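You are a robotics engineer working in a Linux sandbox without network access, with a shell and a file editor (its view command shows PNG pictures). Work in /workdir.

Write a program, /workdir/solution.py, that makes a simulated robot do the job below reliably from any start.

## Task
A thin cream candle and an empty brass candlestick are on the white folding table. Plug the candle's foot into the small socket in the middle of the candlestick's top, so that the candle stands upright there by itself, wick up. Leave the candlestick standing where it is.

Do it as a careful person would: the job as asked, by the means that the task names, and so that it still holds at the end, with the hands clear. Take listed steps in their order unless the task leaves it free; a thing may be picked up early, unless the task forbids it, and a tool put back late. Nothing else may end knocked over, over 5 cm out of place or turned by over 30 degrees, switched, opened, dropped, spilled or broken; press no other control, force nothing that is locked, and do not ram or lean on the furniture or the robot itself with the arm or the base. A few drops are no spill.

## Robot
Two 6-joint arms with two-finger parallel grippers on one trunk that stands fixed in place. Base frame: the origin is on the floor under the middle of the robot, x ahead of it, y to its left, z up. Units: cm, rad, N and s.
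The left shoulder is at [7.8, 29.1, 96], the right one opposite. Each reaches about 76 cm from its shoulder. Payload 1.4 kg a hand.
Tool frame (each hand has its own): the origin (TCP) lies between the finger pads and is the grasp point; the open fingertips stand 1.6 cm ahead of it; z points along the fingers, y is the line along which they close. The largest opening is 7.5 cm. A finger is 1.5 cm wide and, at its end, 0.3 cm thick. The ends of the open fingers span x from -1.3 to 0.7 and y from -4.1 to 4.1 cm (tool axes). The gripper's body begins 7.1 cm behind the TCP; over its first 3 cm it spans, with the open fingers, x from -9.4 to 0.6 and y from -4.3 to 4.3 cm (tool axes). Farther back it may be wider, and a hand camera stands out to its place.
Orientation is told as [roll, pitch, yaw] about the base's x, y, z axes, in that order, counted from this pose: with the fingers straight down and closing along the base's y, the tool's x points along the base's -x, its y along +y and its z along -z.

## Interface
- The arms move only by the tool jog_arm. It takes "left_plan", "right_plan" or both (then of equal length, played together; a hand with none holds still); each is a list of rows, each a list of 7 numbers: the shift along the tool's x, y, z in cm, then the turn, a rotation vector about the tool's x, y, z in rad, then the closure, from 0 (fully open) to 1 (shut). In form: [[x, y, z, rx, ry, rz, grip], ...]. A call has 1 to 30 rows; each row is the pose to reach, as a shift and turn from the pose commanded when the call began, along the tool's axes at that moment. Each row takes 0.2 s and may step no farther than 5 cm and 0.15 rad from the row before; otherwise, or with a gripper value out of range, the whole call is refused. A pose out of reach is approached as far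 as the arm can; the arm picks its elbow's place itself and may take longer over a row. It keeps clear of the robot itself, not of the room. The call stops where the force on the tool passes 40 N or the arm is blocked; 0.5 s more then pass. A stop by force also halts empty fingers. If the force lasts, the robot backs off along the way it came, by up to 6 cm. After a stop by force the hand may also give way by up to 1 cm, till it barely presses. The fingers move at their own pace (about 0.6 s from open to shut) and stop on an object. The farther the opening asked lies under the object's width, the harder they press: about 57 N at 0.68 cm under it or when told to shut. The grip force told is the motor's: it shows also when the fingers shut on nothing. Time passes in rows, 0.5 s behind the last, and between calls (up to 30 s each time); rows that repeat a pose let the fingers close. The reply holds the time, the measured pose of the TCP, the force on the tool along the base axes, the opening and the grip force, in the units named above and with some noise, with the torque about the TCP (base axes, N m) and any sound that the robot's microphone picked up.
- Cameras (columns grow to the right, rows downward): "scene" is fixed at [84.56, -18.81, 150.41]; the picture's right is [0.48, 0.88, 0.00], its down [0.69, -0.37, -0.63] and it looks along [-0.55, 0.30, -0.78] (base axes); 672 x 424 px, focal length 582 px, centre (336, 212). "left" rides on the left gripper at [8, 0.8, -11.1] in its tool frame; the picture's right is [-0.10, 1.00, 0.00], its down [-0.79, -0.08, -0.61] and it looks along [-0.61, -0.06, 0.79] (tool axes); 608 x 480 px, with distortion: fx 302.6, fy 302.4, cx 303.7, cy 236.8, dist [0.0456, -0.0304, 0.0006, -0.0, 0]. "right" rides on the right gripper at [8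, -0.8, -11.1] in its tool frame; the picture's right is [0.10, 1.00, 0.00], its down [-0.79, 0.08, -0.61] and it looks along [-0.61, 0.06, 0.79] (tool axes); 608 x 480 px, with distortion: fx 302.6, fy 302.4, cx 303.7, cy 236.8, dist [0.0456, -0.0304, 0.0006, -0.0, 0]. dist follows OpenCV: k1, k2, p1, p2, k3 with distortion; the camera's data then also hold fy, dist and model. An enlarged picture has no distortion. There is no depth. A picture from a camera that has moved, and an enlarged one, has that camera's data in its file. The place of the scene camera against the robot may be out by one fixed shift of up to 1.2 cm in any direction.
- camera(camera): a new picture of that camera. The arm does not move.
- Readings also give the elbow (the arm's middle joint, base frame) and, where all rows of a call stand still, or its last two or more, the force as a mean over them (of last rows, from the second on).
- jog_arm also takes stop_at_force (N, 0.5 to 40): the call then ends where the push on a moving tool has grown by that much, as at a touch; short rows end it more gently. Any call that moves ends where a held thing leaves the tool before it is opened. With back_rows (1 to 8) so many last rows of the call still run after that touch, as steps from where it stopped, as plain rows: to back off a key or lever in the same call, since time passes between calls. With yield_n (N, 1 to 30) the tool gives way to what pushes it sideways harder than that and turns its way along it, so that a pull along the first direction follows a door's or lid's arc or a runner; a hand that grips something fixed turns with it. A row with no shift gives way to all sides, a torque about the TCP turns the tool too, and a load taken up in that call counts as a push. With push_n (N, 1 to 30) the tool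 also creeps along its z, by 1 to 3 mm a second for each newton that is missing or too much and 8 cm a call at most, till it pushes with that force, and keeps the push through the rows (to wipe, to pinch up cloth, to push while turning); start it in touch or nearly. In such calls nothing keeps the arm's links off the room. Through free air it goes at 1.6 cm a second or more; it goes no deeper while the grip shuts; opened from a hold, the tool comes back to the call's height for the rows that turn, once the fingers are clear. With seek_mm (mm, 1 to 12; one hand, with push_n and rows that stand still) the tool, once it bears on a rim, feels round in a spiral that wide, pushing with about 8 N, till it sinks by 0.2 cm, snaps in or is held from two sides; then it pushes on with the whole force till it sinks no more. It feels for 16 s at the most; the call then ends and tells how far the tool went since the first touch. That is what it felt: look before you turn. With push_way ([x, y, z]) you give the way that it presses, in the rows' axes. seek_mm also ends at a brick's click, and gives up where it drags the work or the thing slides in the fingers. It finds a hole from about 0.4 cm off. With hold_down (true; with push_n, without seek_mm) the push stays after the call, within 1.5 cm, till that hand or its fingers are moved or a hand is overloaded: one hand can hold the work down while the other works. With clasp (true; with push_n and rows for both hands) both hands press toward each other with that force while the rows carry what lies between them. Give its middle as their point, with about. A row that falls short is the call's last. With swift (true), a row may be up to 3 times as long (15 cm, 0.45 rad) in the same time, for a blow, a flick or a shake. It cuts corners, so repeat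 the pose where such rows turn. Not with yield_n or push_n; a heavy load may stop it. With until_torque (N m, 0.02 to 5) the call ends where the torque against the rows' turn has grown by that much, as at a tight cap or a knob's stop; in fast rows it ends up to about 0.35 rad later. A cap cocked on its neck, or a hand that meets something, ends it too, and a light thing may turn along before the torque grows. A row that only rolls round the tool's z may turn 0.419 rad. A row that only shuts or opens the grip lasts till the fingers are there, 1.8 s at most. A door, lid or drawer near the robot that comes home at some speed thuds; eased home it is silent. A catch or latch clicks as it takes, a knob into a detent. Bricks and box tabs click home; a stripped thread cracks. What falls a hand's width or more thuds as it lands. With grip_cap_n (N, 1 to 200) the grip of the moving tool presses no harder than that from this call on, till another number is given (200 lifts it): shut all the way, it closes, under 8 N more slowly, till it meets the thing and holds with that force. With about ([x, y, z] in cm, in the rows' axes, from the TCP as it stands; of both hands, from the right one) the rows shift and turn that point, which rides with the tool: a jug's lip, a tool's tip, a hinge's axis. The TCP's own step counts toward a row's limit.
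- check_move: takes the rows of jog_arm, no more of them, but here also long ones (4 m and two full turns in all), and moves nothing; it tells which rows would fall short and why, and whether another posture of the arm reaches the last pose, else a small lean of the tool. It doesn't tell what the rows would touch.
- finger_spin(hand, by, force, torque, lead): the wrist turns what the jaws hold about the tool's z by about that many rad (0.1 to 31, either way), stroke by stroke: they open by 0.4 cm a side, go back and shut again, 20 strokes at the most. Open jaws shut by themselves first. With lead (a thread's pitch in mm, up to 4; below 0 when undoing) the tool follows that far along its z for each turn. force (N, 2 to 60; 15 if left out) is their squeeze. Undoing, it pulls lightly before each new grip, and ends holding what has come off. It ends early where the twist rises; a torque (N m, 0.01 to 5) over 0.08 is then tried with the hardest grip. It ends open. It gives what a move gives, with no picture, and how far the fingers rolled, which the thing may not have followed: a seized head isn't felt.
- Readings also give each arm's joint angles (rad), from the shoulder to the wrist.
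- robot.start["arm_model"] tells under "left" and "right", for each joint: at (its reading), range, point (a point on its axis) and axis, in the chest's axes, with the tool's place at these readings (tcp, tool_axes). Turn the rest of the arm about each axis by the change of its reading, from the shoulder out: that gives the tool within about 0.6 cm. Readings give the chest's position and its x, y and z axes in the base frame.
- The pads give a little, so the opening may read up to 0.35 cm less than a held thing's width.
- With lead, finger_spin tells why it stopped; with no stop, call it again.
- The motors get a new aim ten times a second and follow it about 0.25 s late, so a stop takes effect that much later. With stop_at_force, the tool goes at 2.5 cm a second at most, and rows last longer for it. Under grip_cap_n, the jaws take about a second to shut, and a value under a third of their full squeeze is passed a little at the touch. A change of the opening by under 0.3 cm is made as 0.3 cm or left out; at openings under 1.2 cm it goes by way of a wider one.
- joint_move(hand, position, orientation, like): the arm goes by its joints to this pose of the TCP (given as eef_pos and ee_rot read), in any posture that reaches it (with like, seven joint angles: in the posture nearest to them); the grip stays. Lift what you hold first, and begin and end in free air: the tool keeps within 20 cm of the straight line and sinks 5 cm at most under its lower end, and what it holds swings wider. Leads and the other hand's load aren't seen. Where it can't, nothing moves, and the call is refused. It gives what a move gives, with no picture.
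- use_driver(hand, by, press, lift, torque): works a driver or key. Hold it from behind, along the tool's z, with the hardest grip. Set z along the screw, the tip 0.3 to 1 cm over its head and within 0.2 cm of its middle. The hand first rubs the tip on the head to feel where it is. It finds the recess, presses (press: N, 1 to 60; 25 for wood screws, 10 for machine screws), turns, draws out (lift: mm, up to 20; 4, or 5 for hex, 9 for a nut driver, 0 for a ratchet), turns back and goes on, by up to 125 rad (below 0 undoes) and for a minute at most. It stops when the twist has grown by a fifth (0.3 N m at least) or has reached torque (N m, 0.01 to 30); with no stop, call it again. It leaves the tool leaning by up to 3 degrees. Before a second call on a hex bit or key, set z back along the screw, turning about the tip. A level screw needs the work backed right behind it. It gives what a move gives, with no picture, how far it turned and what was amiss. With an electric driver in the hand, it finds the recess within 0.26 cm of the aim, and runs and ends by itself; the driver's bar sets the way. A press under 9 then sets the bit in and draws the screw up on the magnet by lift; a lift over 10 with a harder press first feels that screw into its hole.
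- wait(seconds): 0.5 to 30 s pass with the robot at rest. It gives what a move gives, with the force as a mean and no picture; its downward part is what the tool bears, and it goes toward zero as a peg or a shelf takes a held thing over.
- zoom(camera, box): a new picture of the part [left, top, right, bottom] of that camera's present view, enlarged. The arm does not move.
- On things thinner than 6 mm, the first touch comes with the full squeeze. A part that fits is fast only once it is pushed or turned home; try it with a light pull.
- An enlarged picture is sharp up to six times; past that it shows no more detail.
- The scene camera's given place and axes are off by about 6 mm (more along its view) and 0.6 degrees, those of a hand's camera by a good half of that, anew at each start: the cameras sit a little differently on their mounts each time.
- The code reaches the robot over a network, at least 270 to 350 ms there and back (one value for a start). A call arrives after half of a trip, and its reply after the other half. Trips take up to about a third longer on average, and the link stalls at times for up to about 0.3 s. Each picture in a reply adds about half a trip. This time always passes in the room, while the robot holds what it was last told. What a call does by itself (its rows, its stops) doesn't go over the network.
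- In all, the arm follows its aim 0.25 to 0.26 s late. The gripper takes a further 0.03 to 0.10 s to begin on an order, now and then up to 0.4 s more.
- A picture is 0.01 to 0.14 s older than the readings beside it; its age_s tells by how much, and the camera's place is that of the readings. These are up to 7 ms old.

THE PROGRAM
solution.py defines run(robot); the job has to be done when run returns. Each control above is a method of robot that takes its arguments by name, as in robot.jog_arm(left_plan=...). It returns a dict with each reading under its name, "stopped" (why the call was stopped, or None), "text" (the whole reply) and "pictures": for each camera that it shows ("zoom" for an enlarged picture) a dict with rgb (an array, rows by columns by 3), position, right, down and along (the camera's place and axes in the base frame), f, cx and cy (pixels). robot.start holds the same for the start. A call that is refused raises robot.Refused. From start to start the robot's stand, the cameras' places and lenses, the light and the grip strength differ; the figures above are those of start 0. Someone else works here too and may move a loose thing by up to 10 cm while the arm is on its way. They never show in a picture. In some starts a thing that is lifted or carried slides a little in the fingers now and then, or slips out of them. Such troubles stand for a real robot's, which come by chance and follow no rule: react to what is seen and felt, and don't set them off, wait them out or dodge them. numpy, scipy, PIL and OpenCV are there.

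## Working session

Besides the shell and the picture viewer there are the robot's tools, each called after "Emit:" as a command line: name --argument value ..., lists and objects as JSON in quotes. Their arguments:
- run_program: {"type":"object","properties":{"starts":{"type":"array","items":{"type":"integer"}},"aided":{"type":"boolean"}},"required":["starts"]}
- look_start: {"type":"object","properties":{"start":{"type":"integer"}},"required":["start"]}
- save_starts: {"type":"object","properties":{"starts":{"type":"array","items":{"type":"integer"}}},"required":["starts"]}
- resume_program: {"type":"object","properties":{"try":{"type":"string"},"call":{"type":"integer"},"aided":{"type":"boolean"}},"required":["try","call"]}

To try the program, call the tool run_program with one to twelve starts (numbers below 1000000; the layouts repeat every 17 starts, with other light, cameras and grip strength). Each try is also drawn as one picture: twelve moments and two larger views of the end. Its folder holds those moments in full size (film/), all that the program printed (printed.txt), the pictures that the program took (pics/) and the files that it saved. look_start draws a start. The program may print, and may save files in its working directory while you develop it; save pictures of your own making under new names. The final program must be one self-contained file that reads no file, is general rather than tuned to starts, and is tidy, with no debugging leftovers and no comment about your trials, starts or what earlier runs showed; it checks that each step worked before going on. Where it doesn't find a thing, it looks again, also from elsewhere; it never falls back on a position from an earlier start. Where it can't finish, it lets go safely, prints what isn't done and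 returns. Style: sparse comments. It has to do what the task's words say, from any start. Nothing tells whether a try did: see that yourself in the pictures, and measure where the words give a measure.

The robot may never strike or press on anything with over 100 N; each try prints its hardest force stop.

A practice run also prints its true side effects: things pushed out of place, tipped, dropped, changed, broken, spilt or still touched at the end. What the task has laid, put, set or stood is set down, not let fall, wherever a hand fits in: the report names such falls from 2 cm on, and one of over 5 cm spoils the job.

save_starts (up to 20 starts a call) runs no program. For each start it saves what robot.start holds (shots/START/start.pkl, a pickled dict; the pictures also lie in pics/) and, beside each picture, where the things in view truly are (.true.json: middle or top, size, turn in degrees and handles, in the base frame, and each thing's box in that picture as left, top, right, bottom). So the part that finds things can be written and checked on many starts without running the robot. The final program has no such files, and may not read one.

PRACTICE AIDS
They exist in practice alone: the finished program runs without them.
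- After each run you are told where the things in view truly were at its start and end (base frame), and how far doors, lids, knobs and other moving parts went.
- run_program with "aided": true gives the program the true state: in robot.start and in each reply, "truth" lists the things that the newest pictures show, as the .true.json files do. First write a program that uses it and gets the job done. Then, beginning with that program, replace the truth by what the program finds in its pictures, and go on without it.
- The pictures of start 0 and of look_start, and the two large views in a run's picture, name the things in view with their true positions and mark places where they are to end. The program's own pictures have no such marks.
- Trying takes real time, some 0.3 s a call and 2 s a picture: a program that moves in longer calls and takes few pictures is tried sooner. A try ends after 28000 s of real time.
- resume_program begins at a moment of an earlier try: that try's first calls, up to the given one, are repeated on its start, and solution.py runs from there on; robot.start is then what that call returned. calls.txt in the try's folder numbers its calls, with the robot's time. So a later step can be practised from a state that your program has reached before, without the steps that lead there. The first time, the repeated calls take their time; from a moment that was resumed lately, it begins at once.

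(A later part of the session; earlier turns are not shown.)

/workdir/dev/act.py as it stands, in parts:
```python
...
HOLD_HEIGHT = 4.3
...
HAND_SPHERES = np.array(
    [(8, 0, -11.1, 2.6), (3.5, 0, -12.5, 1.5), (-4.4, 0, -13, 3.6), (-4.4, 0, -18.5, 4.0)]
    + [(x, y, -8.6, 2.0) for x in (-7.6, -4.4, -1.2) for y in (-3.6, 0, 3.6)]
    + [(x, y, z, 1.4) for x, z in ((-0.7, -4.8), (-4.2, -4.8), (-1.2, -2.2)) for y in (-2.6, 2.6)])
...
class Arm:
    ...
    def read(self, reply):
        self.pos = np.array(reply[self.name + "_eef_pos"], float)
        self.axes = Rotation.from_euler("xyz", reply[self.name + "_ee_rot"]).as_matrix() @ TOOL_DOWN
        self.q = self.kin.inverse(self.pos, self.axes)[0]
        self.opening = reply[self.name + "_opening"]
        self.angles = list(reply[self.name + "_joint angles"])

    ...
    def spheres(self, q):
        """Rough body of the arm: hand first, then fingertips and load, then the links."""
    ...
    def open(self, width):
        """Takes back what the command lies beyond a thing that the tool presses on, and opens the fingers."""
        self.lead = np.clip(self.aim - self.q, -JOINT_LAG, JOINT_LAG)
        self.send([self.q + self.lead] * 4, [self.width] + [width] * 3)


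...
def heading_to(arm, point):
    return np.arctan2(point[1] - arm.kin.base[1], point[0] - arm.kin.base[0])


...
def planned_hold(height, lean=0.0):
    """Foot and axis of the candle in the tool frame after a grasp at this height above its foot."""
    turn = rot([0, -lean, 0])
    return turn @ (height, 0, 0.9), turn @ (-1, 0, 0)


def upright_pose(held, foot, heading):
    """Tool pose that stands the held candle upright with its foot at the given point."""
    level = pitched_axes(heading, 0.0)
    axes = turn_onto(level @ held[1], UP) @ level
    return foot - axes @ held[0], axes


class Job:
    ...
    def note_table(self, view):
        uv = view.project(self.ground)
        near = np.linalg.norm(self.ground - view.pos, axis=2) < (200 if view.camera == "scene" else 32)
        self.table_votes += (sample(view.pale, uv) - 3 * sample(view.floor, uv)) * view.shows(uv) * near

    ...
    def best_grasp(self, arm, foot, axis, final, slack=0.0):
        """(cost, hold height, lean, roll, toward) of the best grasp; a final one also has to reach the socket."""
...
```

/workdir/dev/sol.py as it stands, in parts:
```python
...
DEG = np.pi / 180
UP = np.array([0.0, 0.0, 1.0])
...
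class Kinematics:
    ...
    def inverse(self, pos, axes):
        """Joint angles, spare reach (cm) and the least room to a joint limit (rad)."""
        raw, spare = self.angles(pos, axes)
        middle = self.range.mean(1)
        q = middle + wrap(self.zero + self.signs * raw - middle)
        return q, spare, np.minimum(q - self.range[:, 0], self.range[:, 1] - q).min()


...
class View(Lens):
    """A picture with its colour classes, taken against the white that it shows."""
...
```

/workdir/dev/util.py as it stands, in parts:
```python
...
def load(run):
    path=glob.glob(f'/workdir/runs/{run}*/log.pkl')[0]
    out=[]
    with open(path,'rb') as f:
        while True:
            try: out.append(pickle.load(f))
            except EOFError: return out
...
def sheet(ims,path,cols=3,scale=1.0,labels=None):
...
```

View /workdir/runs/021_start27/film.png

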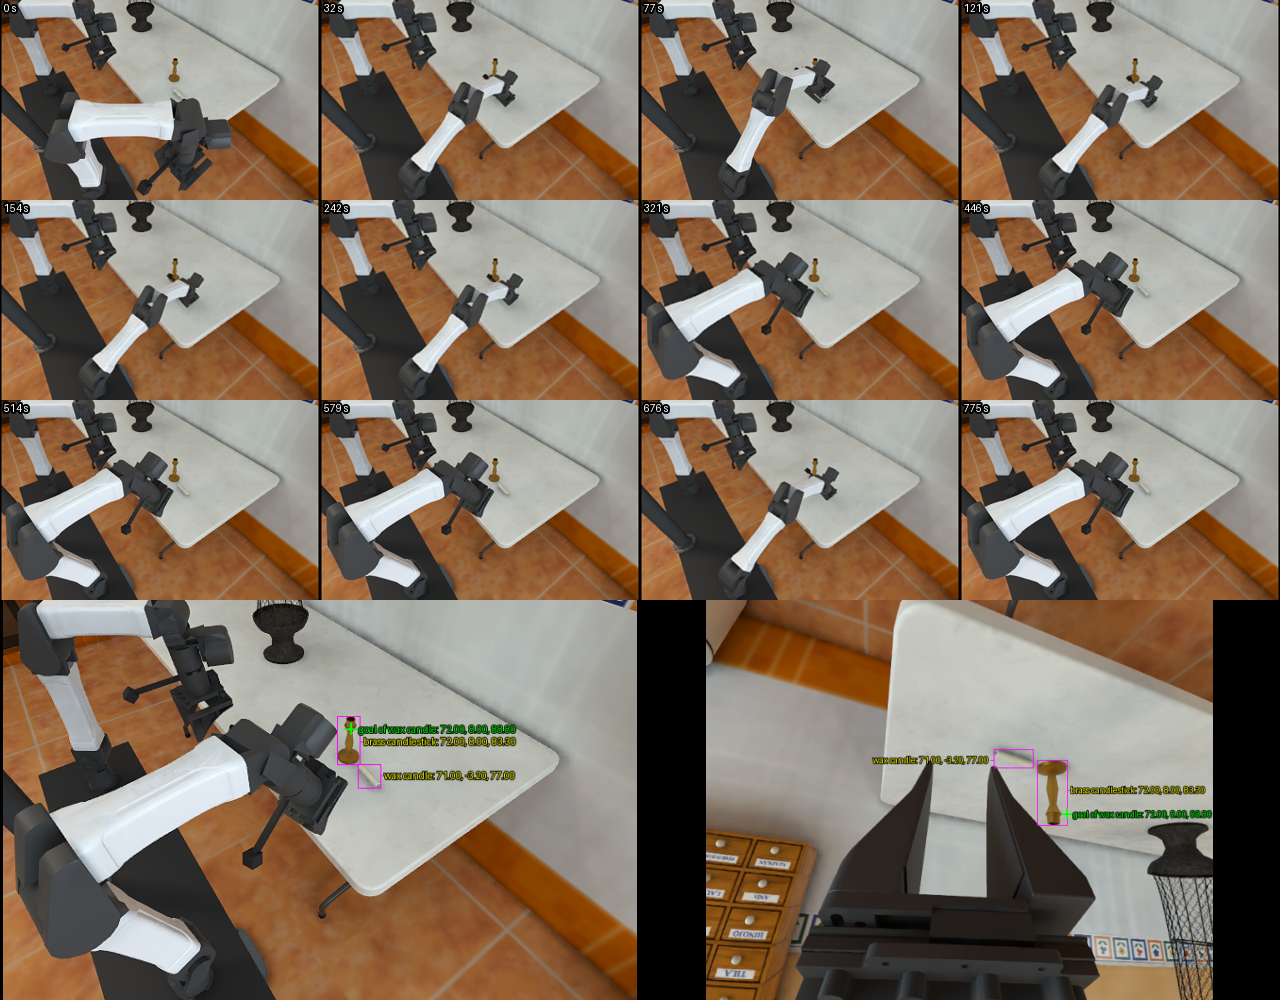

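```bash
cd /workdir/dev; cat util.py | head -40; cat > t_plan.py <<'E'
import sys, pickle
from act import *
from util import *
class R: pass
r=R(); r.start=pickle.load(open(f'/workdir/runs/{sys.argv[1]}/log.pkl','rb'))[2]
job=Job(r)
for a in job.arms.values(): print(a.name,a.kin.base,a.kin.shoulder,a.kin.links, a.kin.range.round(2).tolist())
for rim in ([73.11,9.96,90.7],[72,8,90.7]):
  job.rim=np.array(rim)
  for a in job.arms.values():
    for lean in (-15,-7,0,7,14):
        held=planned_hold(HOLD_HEIGHT,lean*DEG)
        h=heading_to(a,job.rim)
        print(a.name,lean,[np.round(a.kin.inverse(*upright_pose(held,job.rim+UP*k,h))[1:],2) for k in (-2,2)])
    print(job.best_grasp(a,np.array([66.55,0.65,77]),np.array([0,-1.,0]),True))
E
python3 t_plan.py 021_start27
```

```text
import pickle, numpy as np, cv2, glob
def load(run):
    path=glob.glob(f'/workdir/runs/{run}*/log.pkl')[0]
    out=[]
    with open(path,'rb') as f:
        while True:
            try: out.append(pickle.load(f))
            except EOFError: return out
def pics(run):
    return [(i,n if n!='zoom' else kw['camera']+'Z',p,r) for i,(c,kw,r) in enumerate(load(run)) for n,p in (r.get('pictures') or {}).items()]
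def sheet(ims,path,cols=3,scale=1.0,labels=None):
    H=max(i.shape[0] for i in ims);W=max(i.shape[1] for i in ims)
    rows=(len(ims)+cols-1)//cols
    out=np.zeros((rows*H,cols*W,3),np.uint8)
    for k,i in enumerate(ims):
        if i.ndim==2: i=np.dstack([i]*3)
        i=np.ascontiguousarray(np.clip(i,0,255).astype(np.uint8)[:,:,::-1])
        if labels: cv2.putText(i,str(labels[k]),(4,int(16/scale)),0,0.55/scale,(0,160,0),int(np.ceil(1.5/scale)))
        out[k//cols*H:k//cols*H+i.shape[0],k%cols*W:k%cols*W+i.shape[1]]=i
    if scale!=1: out=cv2.resize(out,None,fx=scale,fy=scale,interpolation=cv2.INTER_AREA)
    cv2.imwrite('/workdir/pics/'+path,out)
right [  6.   -30.    91.91] [ 1.99491778 96.        ] [np.float64(26.396814201717593), np.float64(25.221391714177866), np.float64(7.404201784801394)] [[-2.58, 3.02], [-1.54, 2.06], [0.03, 3.05], [-1.54, 1.54], [0.03, 3.11], [-2.06, 2.06]]
left [ 6.   30.   91.91] [ 1.99943509 96.        ] [np.float64(26.403946674692413), np.float64(25.23100077285877), np.float64(7.397834460398622)] [[-2.58, 3.02], [-1.54, 2.06], [0.03, 3.05], [-1.54, 1.54], [0.03, 3.11], [-2.06, 2.06]]
right -15 [array([0.52, 0.49]), array([0.75, 0.55])]
right -7 [array([0.78, 0.55]), array([0.74, 0.55])]
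right 0 [array([0.42, 0.46]), array([0.16, 0.36])]
right 7 [array([-0.45,  0.21]), array([-0.93,  0.21])]
right 14 [array([-1.8 ,  0.21]), array([-2.48,  0.21])]
(inf,)
left -15 [array([8.55, 0.32]), array([8.83, 0.4 ])]
left -7 [array([8.85, 0.53]), array([8.81, 0.62])]
left 0 [array([8.5 , 0.73]), array([8.19, 0.84])]
left 7 [array([7.6 , 0.95]), array([7.03, 1.06])]
left 14 [array([6.19, 1.13]), array([5.4 , 1.13])]
(inf,)
right -15 [array([2.46, 0.62]), array([2.7 , 0.68])]
right -7 [array([2.72, 0.78]), array([2.69, 0.85])]
right 0 [array([2.37, 0.81]), array([2.1 , 0.78])]
right 7 [array([1.49, 0.69]), array([0.99, 0.6 ])]
right 14 [array([0.13, 0.35]), array([-0.58,  0.21])]
(np.float64(52.75888346980852), 4.3, 0.0, 0.5585053606381855, 1)
left -15 [array([9.02, 0.3 ]), array([9.3 , 0.39])]
left -7 [array([9.32, 0.51]), array([9.28, 0.61])]
left 0 [array([8.97, 0.71]), array([8.65, 0.82])]
left 7 [array([8.06, 0.94]), array([7.49, 1.05])]
left 14 [array([6.65, 1.15]), array([5.85, 1.17])]
(inf,)
```

```bash
cd /workdir/runs; grep -v '      fit\|sighting' 021_start23/trace.txt | cut -c1-190 | head -120
```

```text
[3 0.0] survey [71.55  8.19 90.7 ] ([64.85 -0.74 77.  ] [-0.03 -1.   -0.  ] True)
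[3 0.0] grasp True right 37.02
[3 0.0] travel right [60.76 -6.09 85.76] 1.67 1 (3.00 3.00)
[7 8.4] hover 29.21 (4.30 0.12 0.42 1) [66.09 -1.25 77.93] [-0.08 -1.   -0.04]
[9 12.8] pick 2.60 [65.85 -1.12 78.32] [-0.06 -1.   -0.06] [0.12 0.06 4.02]
[13 18.1] pick 0.70 [65.76 -0.9  78.4 ] [-0.06 -1.   -0.06] [0.42 0.5  1.84]
[16 21.8] pick 0.70 [65.73 -0.89 78.41] [-0.06 -1.   -0.06] [0.2  0.04 2.51]
[25 32.5] sink -0.85 [0.17 0.4  0.99] [ -1.  31.  18. -16.  -1.  -3.]
[29 38.0] sink -0.00 [-0.03  0.04  1.33] [  3.  47.  16. -14.   8.   1.]
[32 42.1] held ([4.22 0.42 1.48] [-0.99 -0.01 -0.14]) depth 0.89 1.87
[32 42.1] marks ((0.09 0.02) (False True))
[32 42.1] travel left [58.24 19.24 96.2 ] 6.27 0 (3.00 3.00)
[34 47.0] SETBACK this hold doesn't serve for the socket
[34 47.0] travel left [ 35.65  25.46 103.  ] 8.20 0 (3.00 3.00)
[35 51.0] lay 933 (13.17 13.55 13.59)
[35 51.0] travel right [46.77  4.65 81.38] 2.47 0 (3.00 3.00)
[38 65.2] lower 0.80 0.83
[39 66.8] lower 0.21 0.62
[40 68.5] lower 0.06 0.56
[42 74.3] travel right [ 35.65 -25.44 103.  ] 7.18 0 (3.00 3.00)
[46 79.5] survey [71.58  8.21 90.7 ] ([46.39 10.32 77.  ] [ 0.21 -0.98 -0.  ] True)
[46 79.5] grasp True left 4.40
[46 79.5] travel left [47.31  6.12 85.6 ] 7.40 0 (3.00 3.00)
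[50 87.2] hover 2.71 (4.30 0.00 0.00 1) [46.03  9.82 77.33] [ 0.29 -0.96  0.01]
[54 94.5] pick 2.60 [46.07 10.04 77.57] [ 0.3  -0.95 -0.  ] [-0.01  0.4   2.31]
[57 98.1] pick 0.70 [46.09 10.04 77.56] [ 0.3  -0.95 -0.  ] [-0.1   0.1   1.19]
[66 108.6] sink -0.48 [-0.01 -0.12  0.12] [-1. 47. 18. -9. -3. -3.]
[69 113.3] sink -0.02 [-0.04  0.36  0.58] [  1.  41.  12. -15.   2.  -3.]
[72 117.1] held ([4.19 0.37 0.41] [-1.    0.   -0.01]) depth 0.38 1.87
[72 117.1] marks ((0.15 0.02) (False True))
[72 117.1] travel right [58.54 -8.63 96.26] 0.30 0 (3.00 2.73)
[73 121.3] right cut short stopped in row 14 (left hand): the arm was blocked (arm near the other arm); the commanded pose is now the measured one ()
[73 121.3] SETBACK the right arm was stopped on its way
[73 121.3] travel right [ 35.65 -25.44 103.  ] 1.08 0 (3.00 3.00)
[77 124.7] held ([4.19 0.37 0.41] [-1.    0.   -0.01]) depth 0.38 1.87
[77 124.7] travel right [58.51 -8.65 96.26] 0.30 0 (3.00 2.73)
[78 130.5] right cut short None (row 13 (row 13: the arm would meet the other arm; short by 1.2 cm and 0.035 rad))
[78 130.5] SETBACK the right arm was stopped on its way
[79 131.5] anchor [ 10.  98. -69. -39. -51. -41.] [-1.  0. -2.  2. -1. -1.]
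[79 131.5] travel right [ 35.65 -25.44 103.  ] 0.79 0 (3.00 3.00)
[83 134.9] held ([4.19 0.37 0.41] [-1.    0.   -0.01]) depth 0.38 1.87
[83 134.9] travel right [58.51 -8.65 96.26] 0.30 0 (3.00 2.73)
[84 140.6] right cut short None (row 13 (row 13: the arm would meet the other arm; short by 1.6 cm and 0.052 rad))
[84 140.6] SETBACK the right arm was stopped on its way
[85 141.6] anchor [  9.  87. -66. -47. -61. -53.] [-1. -1. -0.  2.  0. -1.]
[85 141.6] travel right [ 35.65 -25.44 103.  ] 0.58 0 (3.00 3.00)
[86 145.1] lay 770 (3.96 4.50 4.50)
[86 145.1] travel left [46.16  6.36 81.19] 2.96 0 (3.00 3.00)
[89 154.9] lower 1.03 0.36
[90 156.5] lower 0.30 0.06
[91 158.1] lower 0.03 0.03
[93 163.8] travel left [ 35.65  25.46 103.  ] 6.68 0 (3.00 3.00)
[97 168.0] survey [71.57  8.21 90.7 ] ([46.36 10.3  77.  ] [ 0.21 -0.98 -0.  ] True)
[97 168.0] grasp True left 4.40
[97 168.0] travel left [47.28  6.1  85.6 ] 7.40 0 (3.00 3.00)
[101 175.3] hover 2.98 (4.30 0.00 0.07 1) [46.31 10.   77.39] [ 0.28 -0.96  0.01]
[104 180.7] pick 2.60 [46.32  9.97 77.64] [ 0.28 -0.96 -0.  ] [-0.11  0.16  3.24]
[107 184.4] pick 0.70 [46.29 10.04 77.6 ] [ 0.28 -0.96 -0.01] [ 0.1  -0.08  1.54]
[116 195.1] sink -0.56 [ 0.13 -0.12  0.2 ] [ -1.  41.  24. -18.  -3.  -1.]
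[120 200.6] sink -0.03 [0.01 0.34 0.7 ] [ -3.  41.  21. -23.   5.  -1.]
[123 204.6] held ([4.43 0.38 0.53] [-1.    0.   -0.02]) depth 0.46 1.89
[123 204.6] marks ((0.16 0.01) (False True))
[123 204.6] travel right [58.53 -8.63 96.26] 0.62 0 (3.00 3.00)
[124 208.7] right cut short None (row 13 (row 13: the arm would meet the other arm; short by 0.4 cm and 0.017 rad))
[124 208.7] SETBACK the right arm was stopped on its way
[125 209.8] anchor [ 11.  53. -32. -38. -29. -29.] [-0. -1.  0. -0.  2.  0.]
[125 209.8] travel right [ 35.65 -25.44 103.  ] 1.15 0 (3.00 3.00)
[129 213.4] held ([4.43 0.38 0.52] [-1.    0.   -0.01]) depth 0.46 1.89
[129 213.4] travel right [58.51 -8.65 96.26] 0.59 0 (3.00 3.00)
[130 219.1] right cut short None (row 13 (row 13: the arm would meet the other arm; short by 0.5 cm and 0.017 rad))
[130 219.1] SETBACK the right arm was stopped on its way
[131 220.1] anchor [ 10.  53. -32. -41. -36. -26.] [-1. -2.  2. -2.  1.  2.]
[131 220.1] travel right [ 35.65 -25.44 103.  ] 1.08 0 (3.00 3.00)
[135 223.7] held ([4.42 0.38 0.54] [-1.    0.   -0.02]) depth 0.47 1.89
[135 223.7] travel right [58.51 -8.65 96.26] 0.60 0 (3.00 3.00)
[136 229.4] right cut short None (row 13 (row 13: the arm would meet the other arm; short by 0.7 cm and 0.017 rad))
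[136 229.4] SETBACK the right arm was stopped on its way
[137 230.4] anchor [ 10.  56. -43. -33. -40. -31.] [-1. -2.  1.  0.  1.  1.]
[137 230.4] travel right [ 35.65 -25.44 103.  ] 1.05 0 (3.00 3.00)
[138 234.1] lay 779 (3.88 4.41 4.41)
[138 234.1] travel left [52.86 17.72 80.97] 2.75 0 (3.00 3.00)
[141 245.4] lower 0.58 0.67
[142 247.2] lower 0.04 0.63
[144 252.9] travel left [ 35.65  25.46 103.  ] 6.40 0 (3.00 3.00)
[149 259.7] survey [71.56  8.2  90.7 ] ([56.32 21.1  77.  ] [-0.57 -0.82 -0.  ] True)
[149 259.7] grasp True left 3.09
[149 259.7] travel left [53.28 16.69 85.66] 7.30 0 (3.00 3.00)
[154 269.6] hover 1.21 (4.30 0.12 0.00 1) [56.37 20.88 77.49] [-0.5  -0.86 -0.02]
[158 276.6] pick 2.60 [56.37 21.07 77.61] [-0.5  -0.86 -0.02] [0.21 0.02 2.81]
[162 281.6] pick 0.70 [56.35 20.94 77.49] [-0.5  -0.86 -0.01] [-0.03  0.26  1.58]
[171 292.3] sink -0.62 [-0.05 -0.06  0.11] [ -6.  37.  15. -15. -15.  -0.]
[173 295.8] sink 0.00 [-0.12 -0.22  0.72] [ -7.  15.  27. -16. -24.  -1.]
[176 299.7] held ([4.33 0.39 1.01] [-0.99  0.   -0.14]) depth 0.39 1.89
[176 299.7] marks ((0.19 0.03) (False True))
[176 299.7] travel right [60.86 -5.39 96.26] 6.10 0 (3.00 3.00)
[178 304.4] travel left [65.64  9.59 98.33] 1.18 0 (3.00 3.00)
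[181 312.9] held ([4.33 0.38 1.04] [-0.99  0.   -0.15]) depth 0.40 1.89
[187 320.3] held ([4.35 0.39 0.97] [-0.99 -0.   -0.14]) depth 0.37 1.89
[189 320.3] measure [-0.07 -0.28  2.29] [-0.33 -3.24] (0.40 0.07)
[190 323.7] line False [ 0.02 -0.14  0.  ] 2.29 13.33
[193 327.1] held ([4.35 0.39 0.98] [-0.99 -0.   -0.14]) depth 0.36 1.89
[195 327.1] measure [-0.17 -0.05  1.58] [1.8  9.51] (0.47 0.06)
[196 330.4] line True [-0.14  0.05  0.  ] 1.58 0.43
[198 331.4] held ([4.35 0.39 0.98] [-0.99 -0.   -0.14]) depth 0.38 1.89
[200 331.4] measure [-0.07 -0.06  1.72] [1.45 9.78] (0.43 0.06)
[201 334.9] line True [-0.05  0.06  0.  ] 1.72 0.27
[203 336.9] landed [-0.08 -0.12 -0.06]
[204 338.3] right [-0.05 -0.01 -0.46]
[205 339.5] right [-0.02 -0.05 -0.72]
[206 340.7] right [-0.03  0.01 -0.78]
[207 341.9] right [-0.03  0.03 -0.98]
[208 343.1] right [-0.08  0.08 -1.58]
[209 344.3] right [-0.08  0.12 -2.25]
[210 345.6] push [-0.04  0.11 -2.27]
[212 345.6]    top scene [-0.06  0.14  7.31] (0.69 0.43)
[213 345.6]    top right [ 0.   -0.    7.59] (0.66 0.14)
[213 345.6] seated (2.19 1.91)
[213 345.6] RESULT True 2.21
[216 352.9]    top left [-0.01 -0.01  7.25] (0.50 0.02)
[217 352.9]    top scene [ 0.01 -0.01  7.29] (0.64 0.40)
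```

```bash
cd /workdir/runs/021_start23; ls film pics | head -40; sed -n 70,80p calls.txt | cut -c1-200
```

```text
film:
00_0s.png
01_22s.png
02_47s.png
03_80s.png
04_98s.png
05_125s.png
06_135s.png
07_168s.png
08_209s.png
09_259s.png
10_304s.png
11_363s.png

pics:
000_left.json
000_left.png
000_right.json
000_right.png
000_scene.json
000_scene.png
001_scene.json
001_scene.png
002_zoom.json
002_zoom.png
003_zoom.json
003_zoom.png
006_zoom.json
006_zoom.png
007_right.json
007_right.png
008_zoom.json
008_zoom.png
010_right.json
010_right.png
015_right.json
015_right.png
019_right.json
019_right.png
038_right.json
70 114.9 s jog_arm
71 117.1 s jog_arm
72 117.4 s camera
73 121.3 s jog_arm
74 124.7 s jog_arm
75 125.0 s camera
76 125.9 s zoom
77 126.7 s camera
78 130.5 s jog_arm
79 131.5 s joint_move
80 134.9 s jog_arm
```

View /workdir/runs/021_start23/film.png

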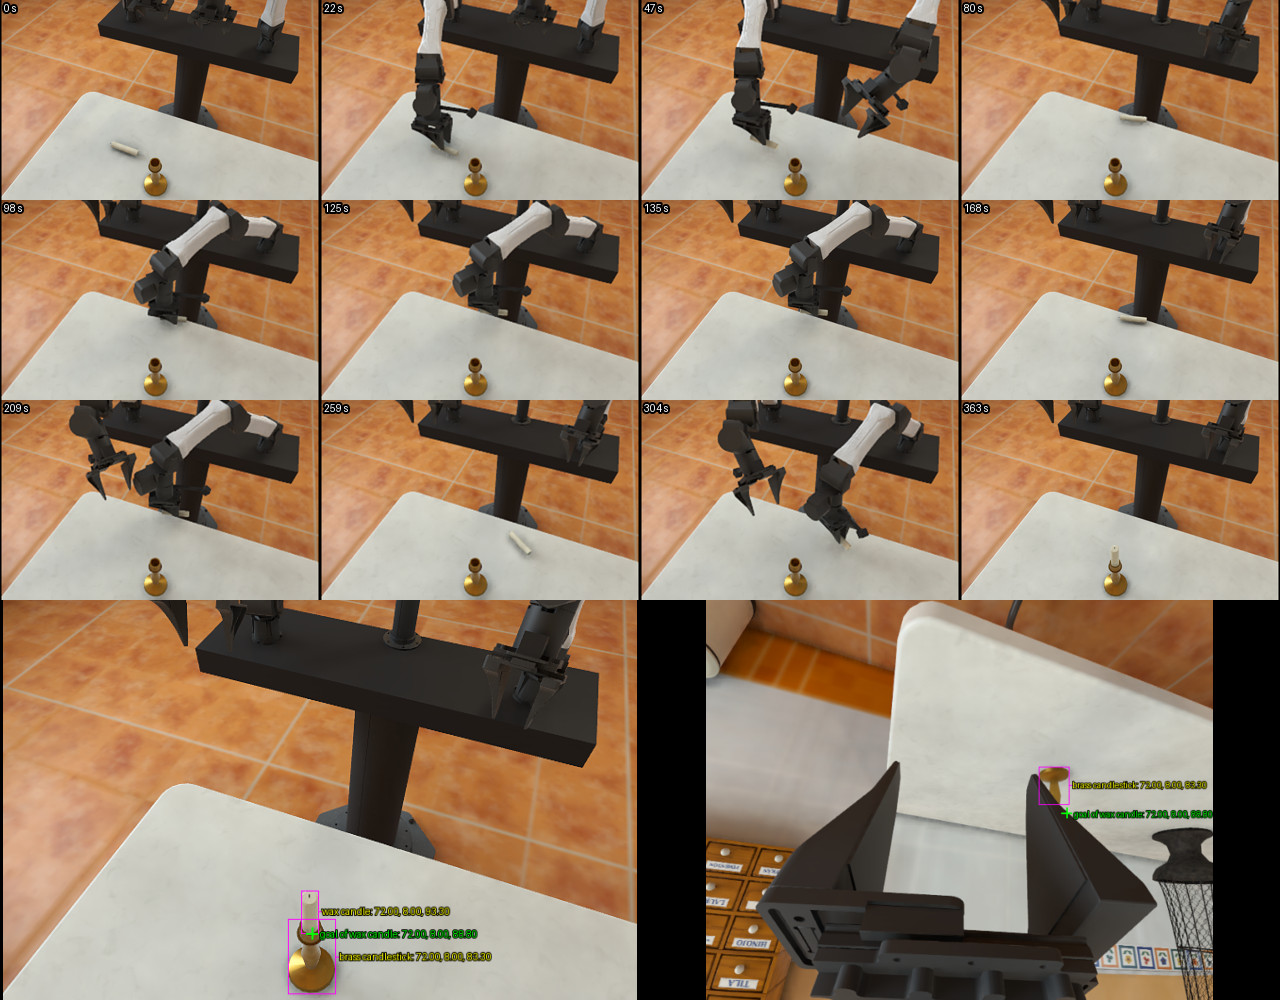

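```bash
cd /workdir/dev; cat > t_gap.py <<'E'
import sys, pickle
from act import *
from util import *
class R: pass
log=load('021_start23')
r=R(); r.start=log[0][2]
job=Job(r)
for i in (73,78,84,124,130,136):
    rep=log[i][2]
    for a in job.arms.values(): a.read(rep)
    R_,L=job.arms['right'],job.arms['left']
    A,B=R_.spheres(R_.q),L.spheres(L.q)
    d=np.linalg.norm(A[:,None,:3]-B[:,:3],axis=2)-A[:,3:]-B[:,3]
    k=np.unravel_index(d.argmin(),d.shape)
    print(i,R_.pos.round(1),L.pos.round(1),d.min().round(2),k,A[k[0]].round(1),B[k[1]].round(1))
print(len(HAND_SPHERES))
ims=[]
for run in ('021_start23','021_start27','021_start21','021_start24'):
    log=load(run); r.start=log[0][2]; job=Job(r)
    v=View(log[1][2]['pictures']['scene']); v.camera='scene'; job.note_table(v)
    ims.append(cv2.resize(128+40*job.table_votes,None,fx=7,fy=6,interpolation=cv2.INTER_NEAREST)); ims.append(log[1][2]['pictures']['scene']['rgb'])
sheet(ims,'a.png',2,0.7)
E
python3 t_gap.py
```

```text
73 [ 56.5 -10.8  97.5] [47.   5.9 82. ] 6.05 (np.int64(6), np.int64(24)) [ 53.1  -9.7 109.    2. ] [ 48.7   1.6 106.    4.5]
78 [ 56.9 -10.2  97.7] [47.   5.9 82. ] 5.69 (np.int64(6), np.int64(24)) [ 53.1  -9.3 109.1   2. ] [ 48.7   1.6 106.    4.5]
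84 [ 56.9 -10.1  97.2] [47.   5.9 82. ] 5.49 (np.int64(6), np.int64(24)) [ 53.3  -9.1 108.7   2. ] [ 48.7   1.6 106.    4.5]
124 [57.6 -9.6 97. ] [46.7  6.2 81. ] 6.08 (np.int64(6), np.int64(24)) [ 53.8  -8.9 108.4   2. ] [ 47.5   1.3 104.9   4.5]
130 [57.6 -9.7 96.9] [46.8  6.2 81.1] 5.99 (np.int64(6), np.int64(24)) [ 53.8  -8.9 108.3   2. ] [ 47.5   1.3 105.    4.5]
136 [57.6 -9.7 96.7] [46.8  6.2 81.2] 5.92 (np.int64(6), np.int64(24)) [ 53.8  -8.9 108.1   2. ] [ 47.5   1.3 105.1   4.5]
19
```

View /workdir/pics/a.png

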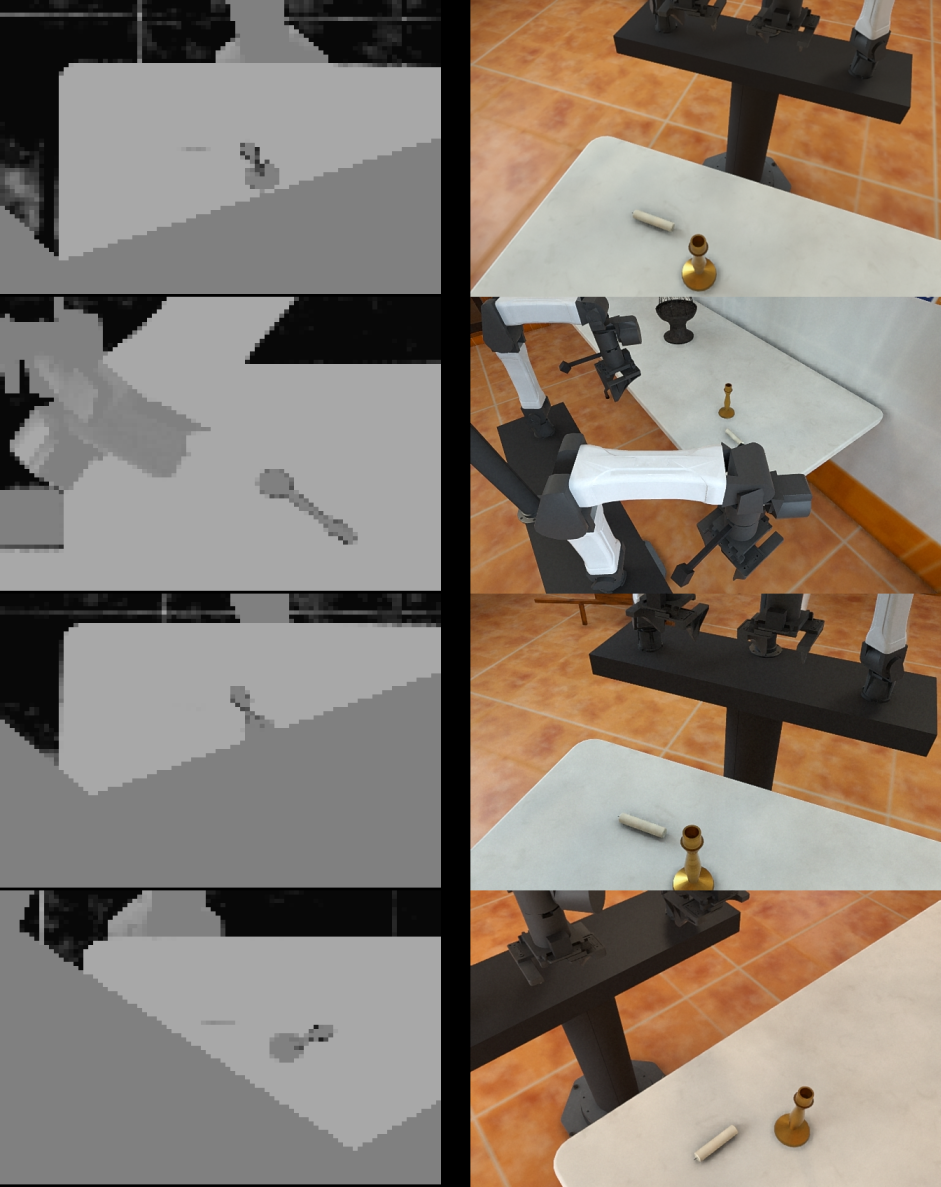

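```bash
cd /workdir/runs; grep -v '      fit\|sighting' 021_start21/trace.txt | cut -c1-170 | head -32; echo; grep -v 'sighting' 021_start29/trace.txt | cut -c1-170 | grep -B14 -A10 SETBACK
```

```text
[5 0.0] travel right [ 32.21 -15.44 105.  ] 5.72 0 (3.00 3.00)
[8 8.2] survey [60.07  8.76 90.7 ] ([55.7 -1.3 77. ] [-0.01 -1.    0.  ] True)
[8 8.2] grasp True right 7.79
[8 8.2] travel right [55.05 -6.67 85.8 ] 3.21 0 (3.00 3.00)
[17 17.4] hover 2.78 (4.30 0.12 0.07 1) [54.67  0.23 79.12] [ 0.05 -1.   -0.05]
[19 25.4] pick 2.60 [54.53  0.38 79.03] [ 0.05 -1.   -0.04] [ 0.22 -0.13  3.44]
[21 27.9] pick 0.70 [54.53  0.34 78.95] [ 0.05 -1.   -0.03] [-0.06 -0.25  1.72]
[25 33.7] sink -1.11 [ 0.11  0.15 -0.18] [ 1.  9.  9. -5.  1.  2.]
[26 36.9] sink -0.27 [0.06 0.18 0.61] [-3.  9.  3. -5. -5. -7.]
[28 40.5] right cut short stopped in row 7 (right hand): the held thing left the tool; the commanded pose is now the measured one ()
[28 40.5] SETBACK the candle slipped out of the fingers
[28 40.5] travel right [ 35.64 -25.46 103.  ] 3.03 0 (3.00 3.00)
[34 46.0] travel right [ 32.21 -15.44 105.  ] 10.40 0 (3.00 3.00)
[37 53.2] survey [59.97  9.   90.7 ] ([55.64 -0.95 77.  ] [-0.03 -1.   -0.  ] True)
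[37 53.2] grasp True right 8.64
[37 53.2] travel right [54.86 -6.31 85.8 ] 2.94 0 (3.00 3.00)
[46 62.4] hover 2.84 (4.30 0.12 0.07 1) [54.28  0.45 78.83] [ 0.05 -1.   -0.02]
[48 70.4] pick 2.60 [54.1   0.64 79.  ] [ 0.06 -1.   -0.04] [ 0.18 -0.15  3.36]
[51 74.4] pick 0.70 [54.21  0.39 79.08] [ 0.05 -1.   -0.05] [-0.25 -0.01  1.38]
[55 80.1] sink -1.24 [ 0.32  0.62 -0.24] [-1. 10.  1. -3. -2.  2.]
[57 83.8] sink -0.14 [-0.02 -0.21  0.71] [-3. 16. -8.  5. -1. -1.]
[60 87.7] held ([ 4.34 -0.04  0.21] [-0.99 -0.01 -0.14]) depth -0.41 1.87
[60 87.7] marks ((0.05 0.05) (False True))
[60 87.7] travel left [47.25 20.74 96.17] 8.37 0 (3.00 3.00)
[62 92.9] travel right [57.92  5.44 98.23] 0.44 1 (3.00 3.00)
[65 102.1] held ([ 4.36 -0.09  0.18] [-0.99 -0.   -0.14]) depth -0.44 1.87
[73 110.8] held ([ 4.37 -0.09  0.13] [-0.99  0.   -0.14]) depth -0.47 1.87
[74 110.8] measure [1.55 1.13 3.  ] [2.03 0.07] (0.00 1.13)
[75 113.7] line False [1.92 0.21 0.  ] 3.00 11.51
[78 117.6] held ([ 4.37 -0.09  0.13] [-0.99  0.   -0.14]) depth -0.49 1.87
[79 117.6] measure [-0.18 -0.01  1.47] [-6.   6.5] (0.58 0.05)
[80 120.5] line True [-0.13  0.24  0.  ] 1.47 1.22

[11 14.8] pick 0.70 [64.73 -0.5  77.97] [ 0.03 -1.   -0.05] [-0.14 -0.02  2.32]
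[18 23.1] sink -0.26 [-0.08 -0.03  1.29] [-0. 47.  0.  1.  3. -4.]
[19 25.7] sink -0.01 [0.04 0.03 1.18] [-2. 47. -6.  5.  5. -2.]
[22 29.6]       fit hold candle right s0.70 t0.80 low1.00 top0.61 e1.0/1.0 [64.25 -0.79 82.02] [  0.94 -57.26  -1.77]
[22 29.6] held ([ 4.02 -0.22  1.18] [-1.   -0.01 -0.02]) depth 1.10 1.87
[22 29.6] marks ((0.06 0.02) (False True))
[22 29.6] travel left [59.07 18.82 96.2 ] 5.08 0 (3.00 3.00)
[24 34.6]       fit find stick left s0.78 t0.82 cup0.93 [72.86  7.72 91.63] [-2.9  -3.31 57.13]
[24 34.6] travel right [66.3   4.17 97.94] 0.17 0 (3.00 3.00)
[27 42.9]       fit hold candle right s0.71 t0.70 low0.76 top0.74 e1.0/1.0 [67.38  4.52 93.07] [ 0.56  0.19 57.29]
[27 42.9] held ([ 4.01 -0.22  1.24] [-1.   -0.01 -0.02]) depth 1.14 1.87
[28 42.9]       fit find stick left s0.81 t0.82 cup0.86 [72.82  7.75 91.66] [-2.94 -3.27 57.13]
[29 42.9]       fit find stick scene s0.52 t0.81 cup0.92 [72.6   7.42 91.66] [-0.48  0.67 57.29]
[31 47.4]       fit hold candle right s0.66 t0.65 low0.52 top0.68 e1.0/0.0 [72.58  7.41 93.77] [ 0.51  0.49 57.29]
[32 49.6] SETBACK can't see the candle in the fingers
[38 58.6] travel left [ 35.64  25.45 103.  ] 5.62 0 (3.00 3.00)
[41 62.1]       fit find stick scene s0.51 t0.81 cup0.92 [72.6   7.42 91.66] [-0.45  0.76 57.29]
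[42 62.1]       fit hold candle right s0.70 t0.73 low0.67 top0.70 e1.0/1.0 [66.43  3.94 93.73] [ 0.4   0.6  57.29]
[42 62.1] held ([ 4.01 -0.22  1.23] [-1.   -0.01 -0.02]) depth 1.13 1.87
[42 62.1] travel left [59.07 18.82 96.2 ] 5.54 0 (3.00 3.00)
[44 67.8]       fit find stick left s0.46 t0.94 cup0.13 [73.57  7.   91.11] [-1.91 -4.66 57.07]
[46 67.8]       fit find stick left s0.88 t0.81 cup0.86 [72.53  7.98 91.73] [-3.53 -2.78 57.12]
[46 67.8] travel right [65.93  4.44 97.94] 1.94 0 (3.00 3.00)
[48 71.8]       fit hold candle right s0.72 t0.70 low1.00 top0.74 e1.0/1.0 [66.96  4.65 94.63] [ 0.03 -0.1  57.3 ]
[48 71.8] held ([ 4.02 -0.22  1.18] [-1.   -0.01 -0.02]) depth 1.11 1.87
```

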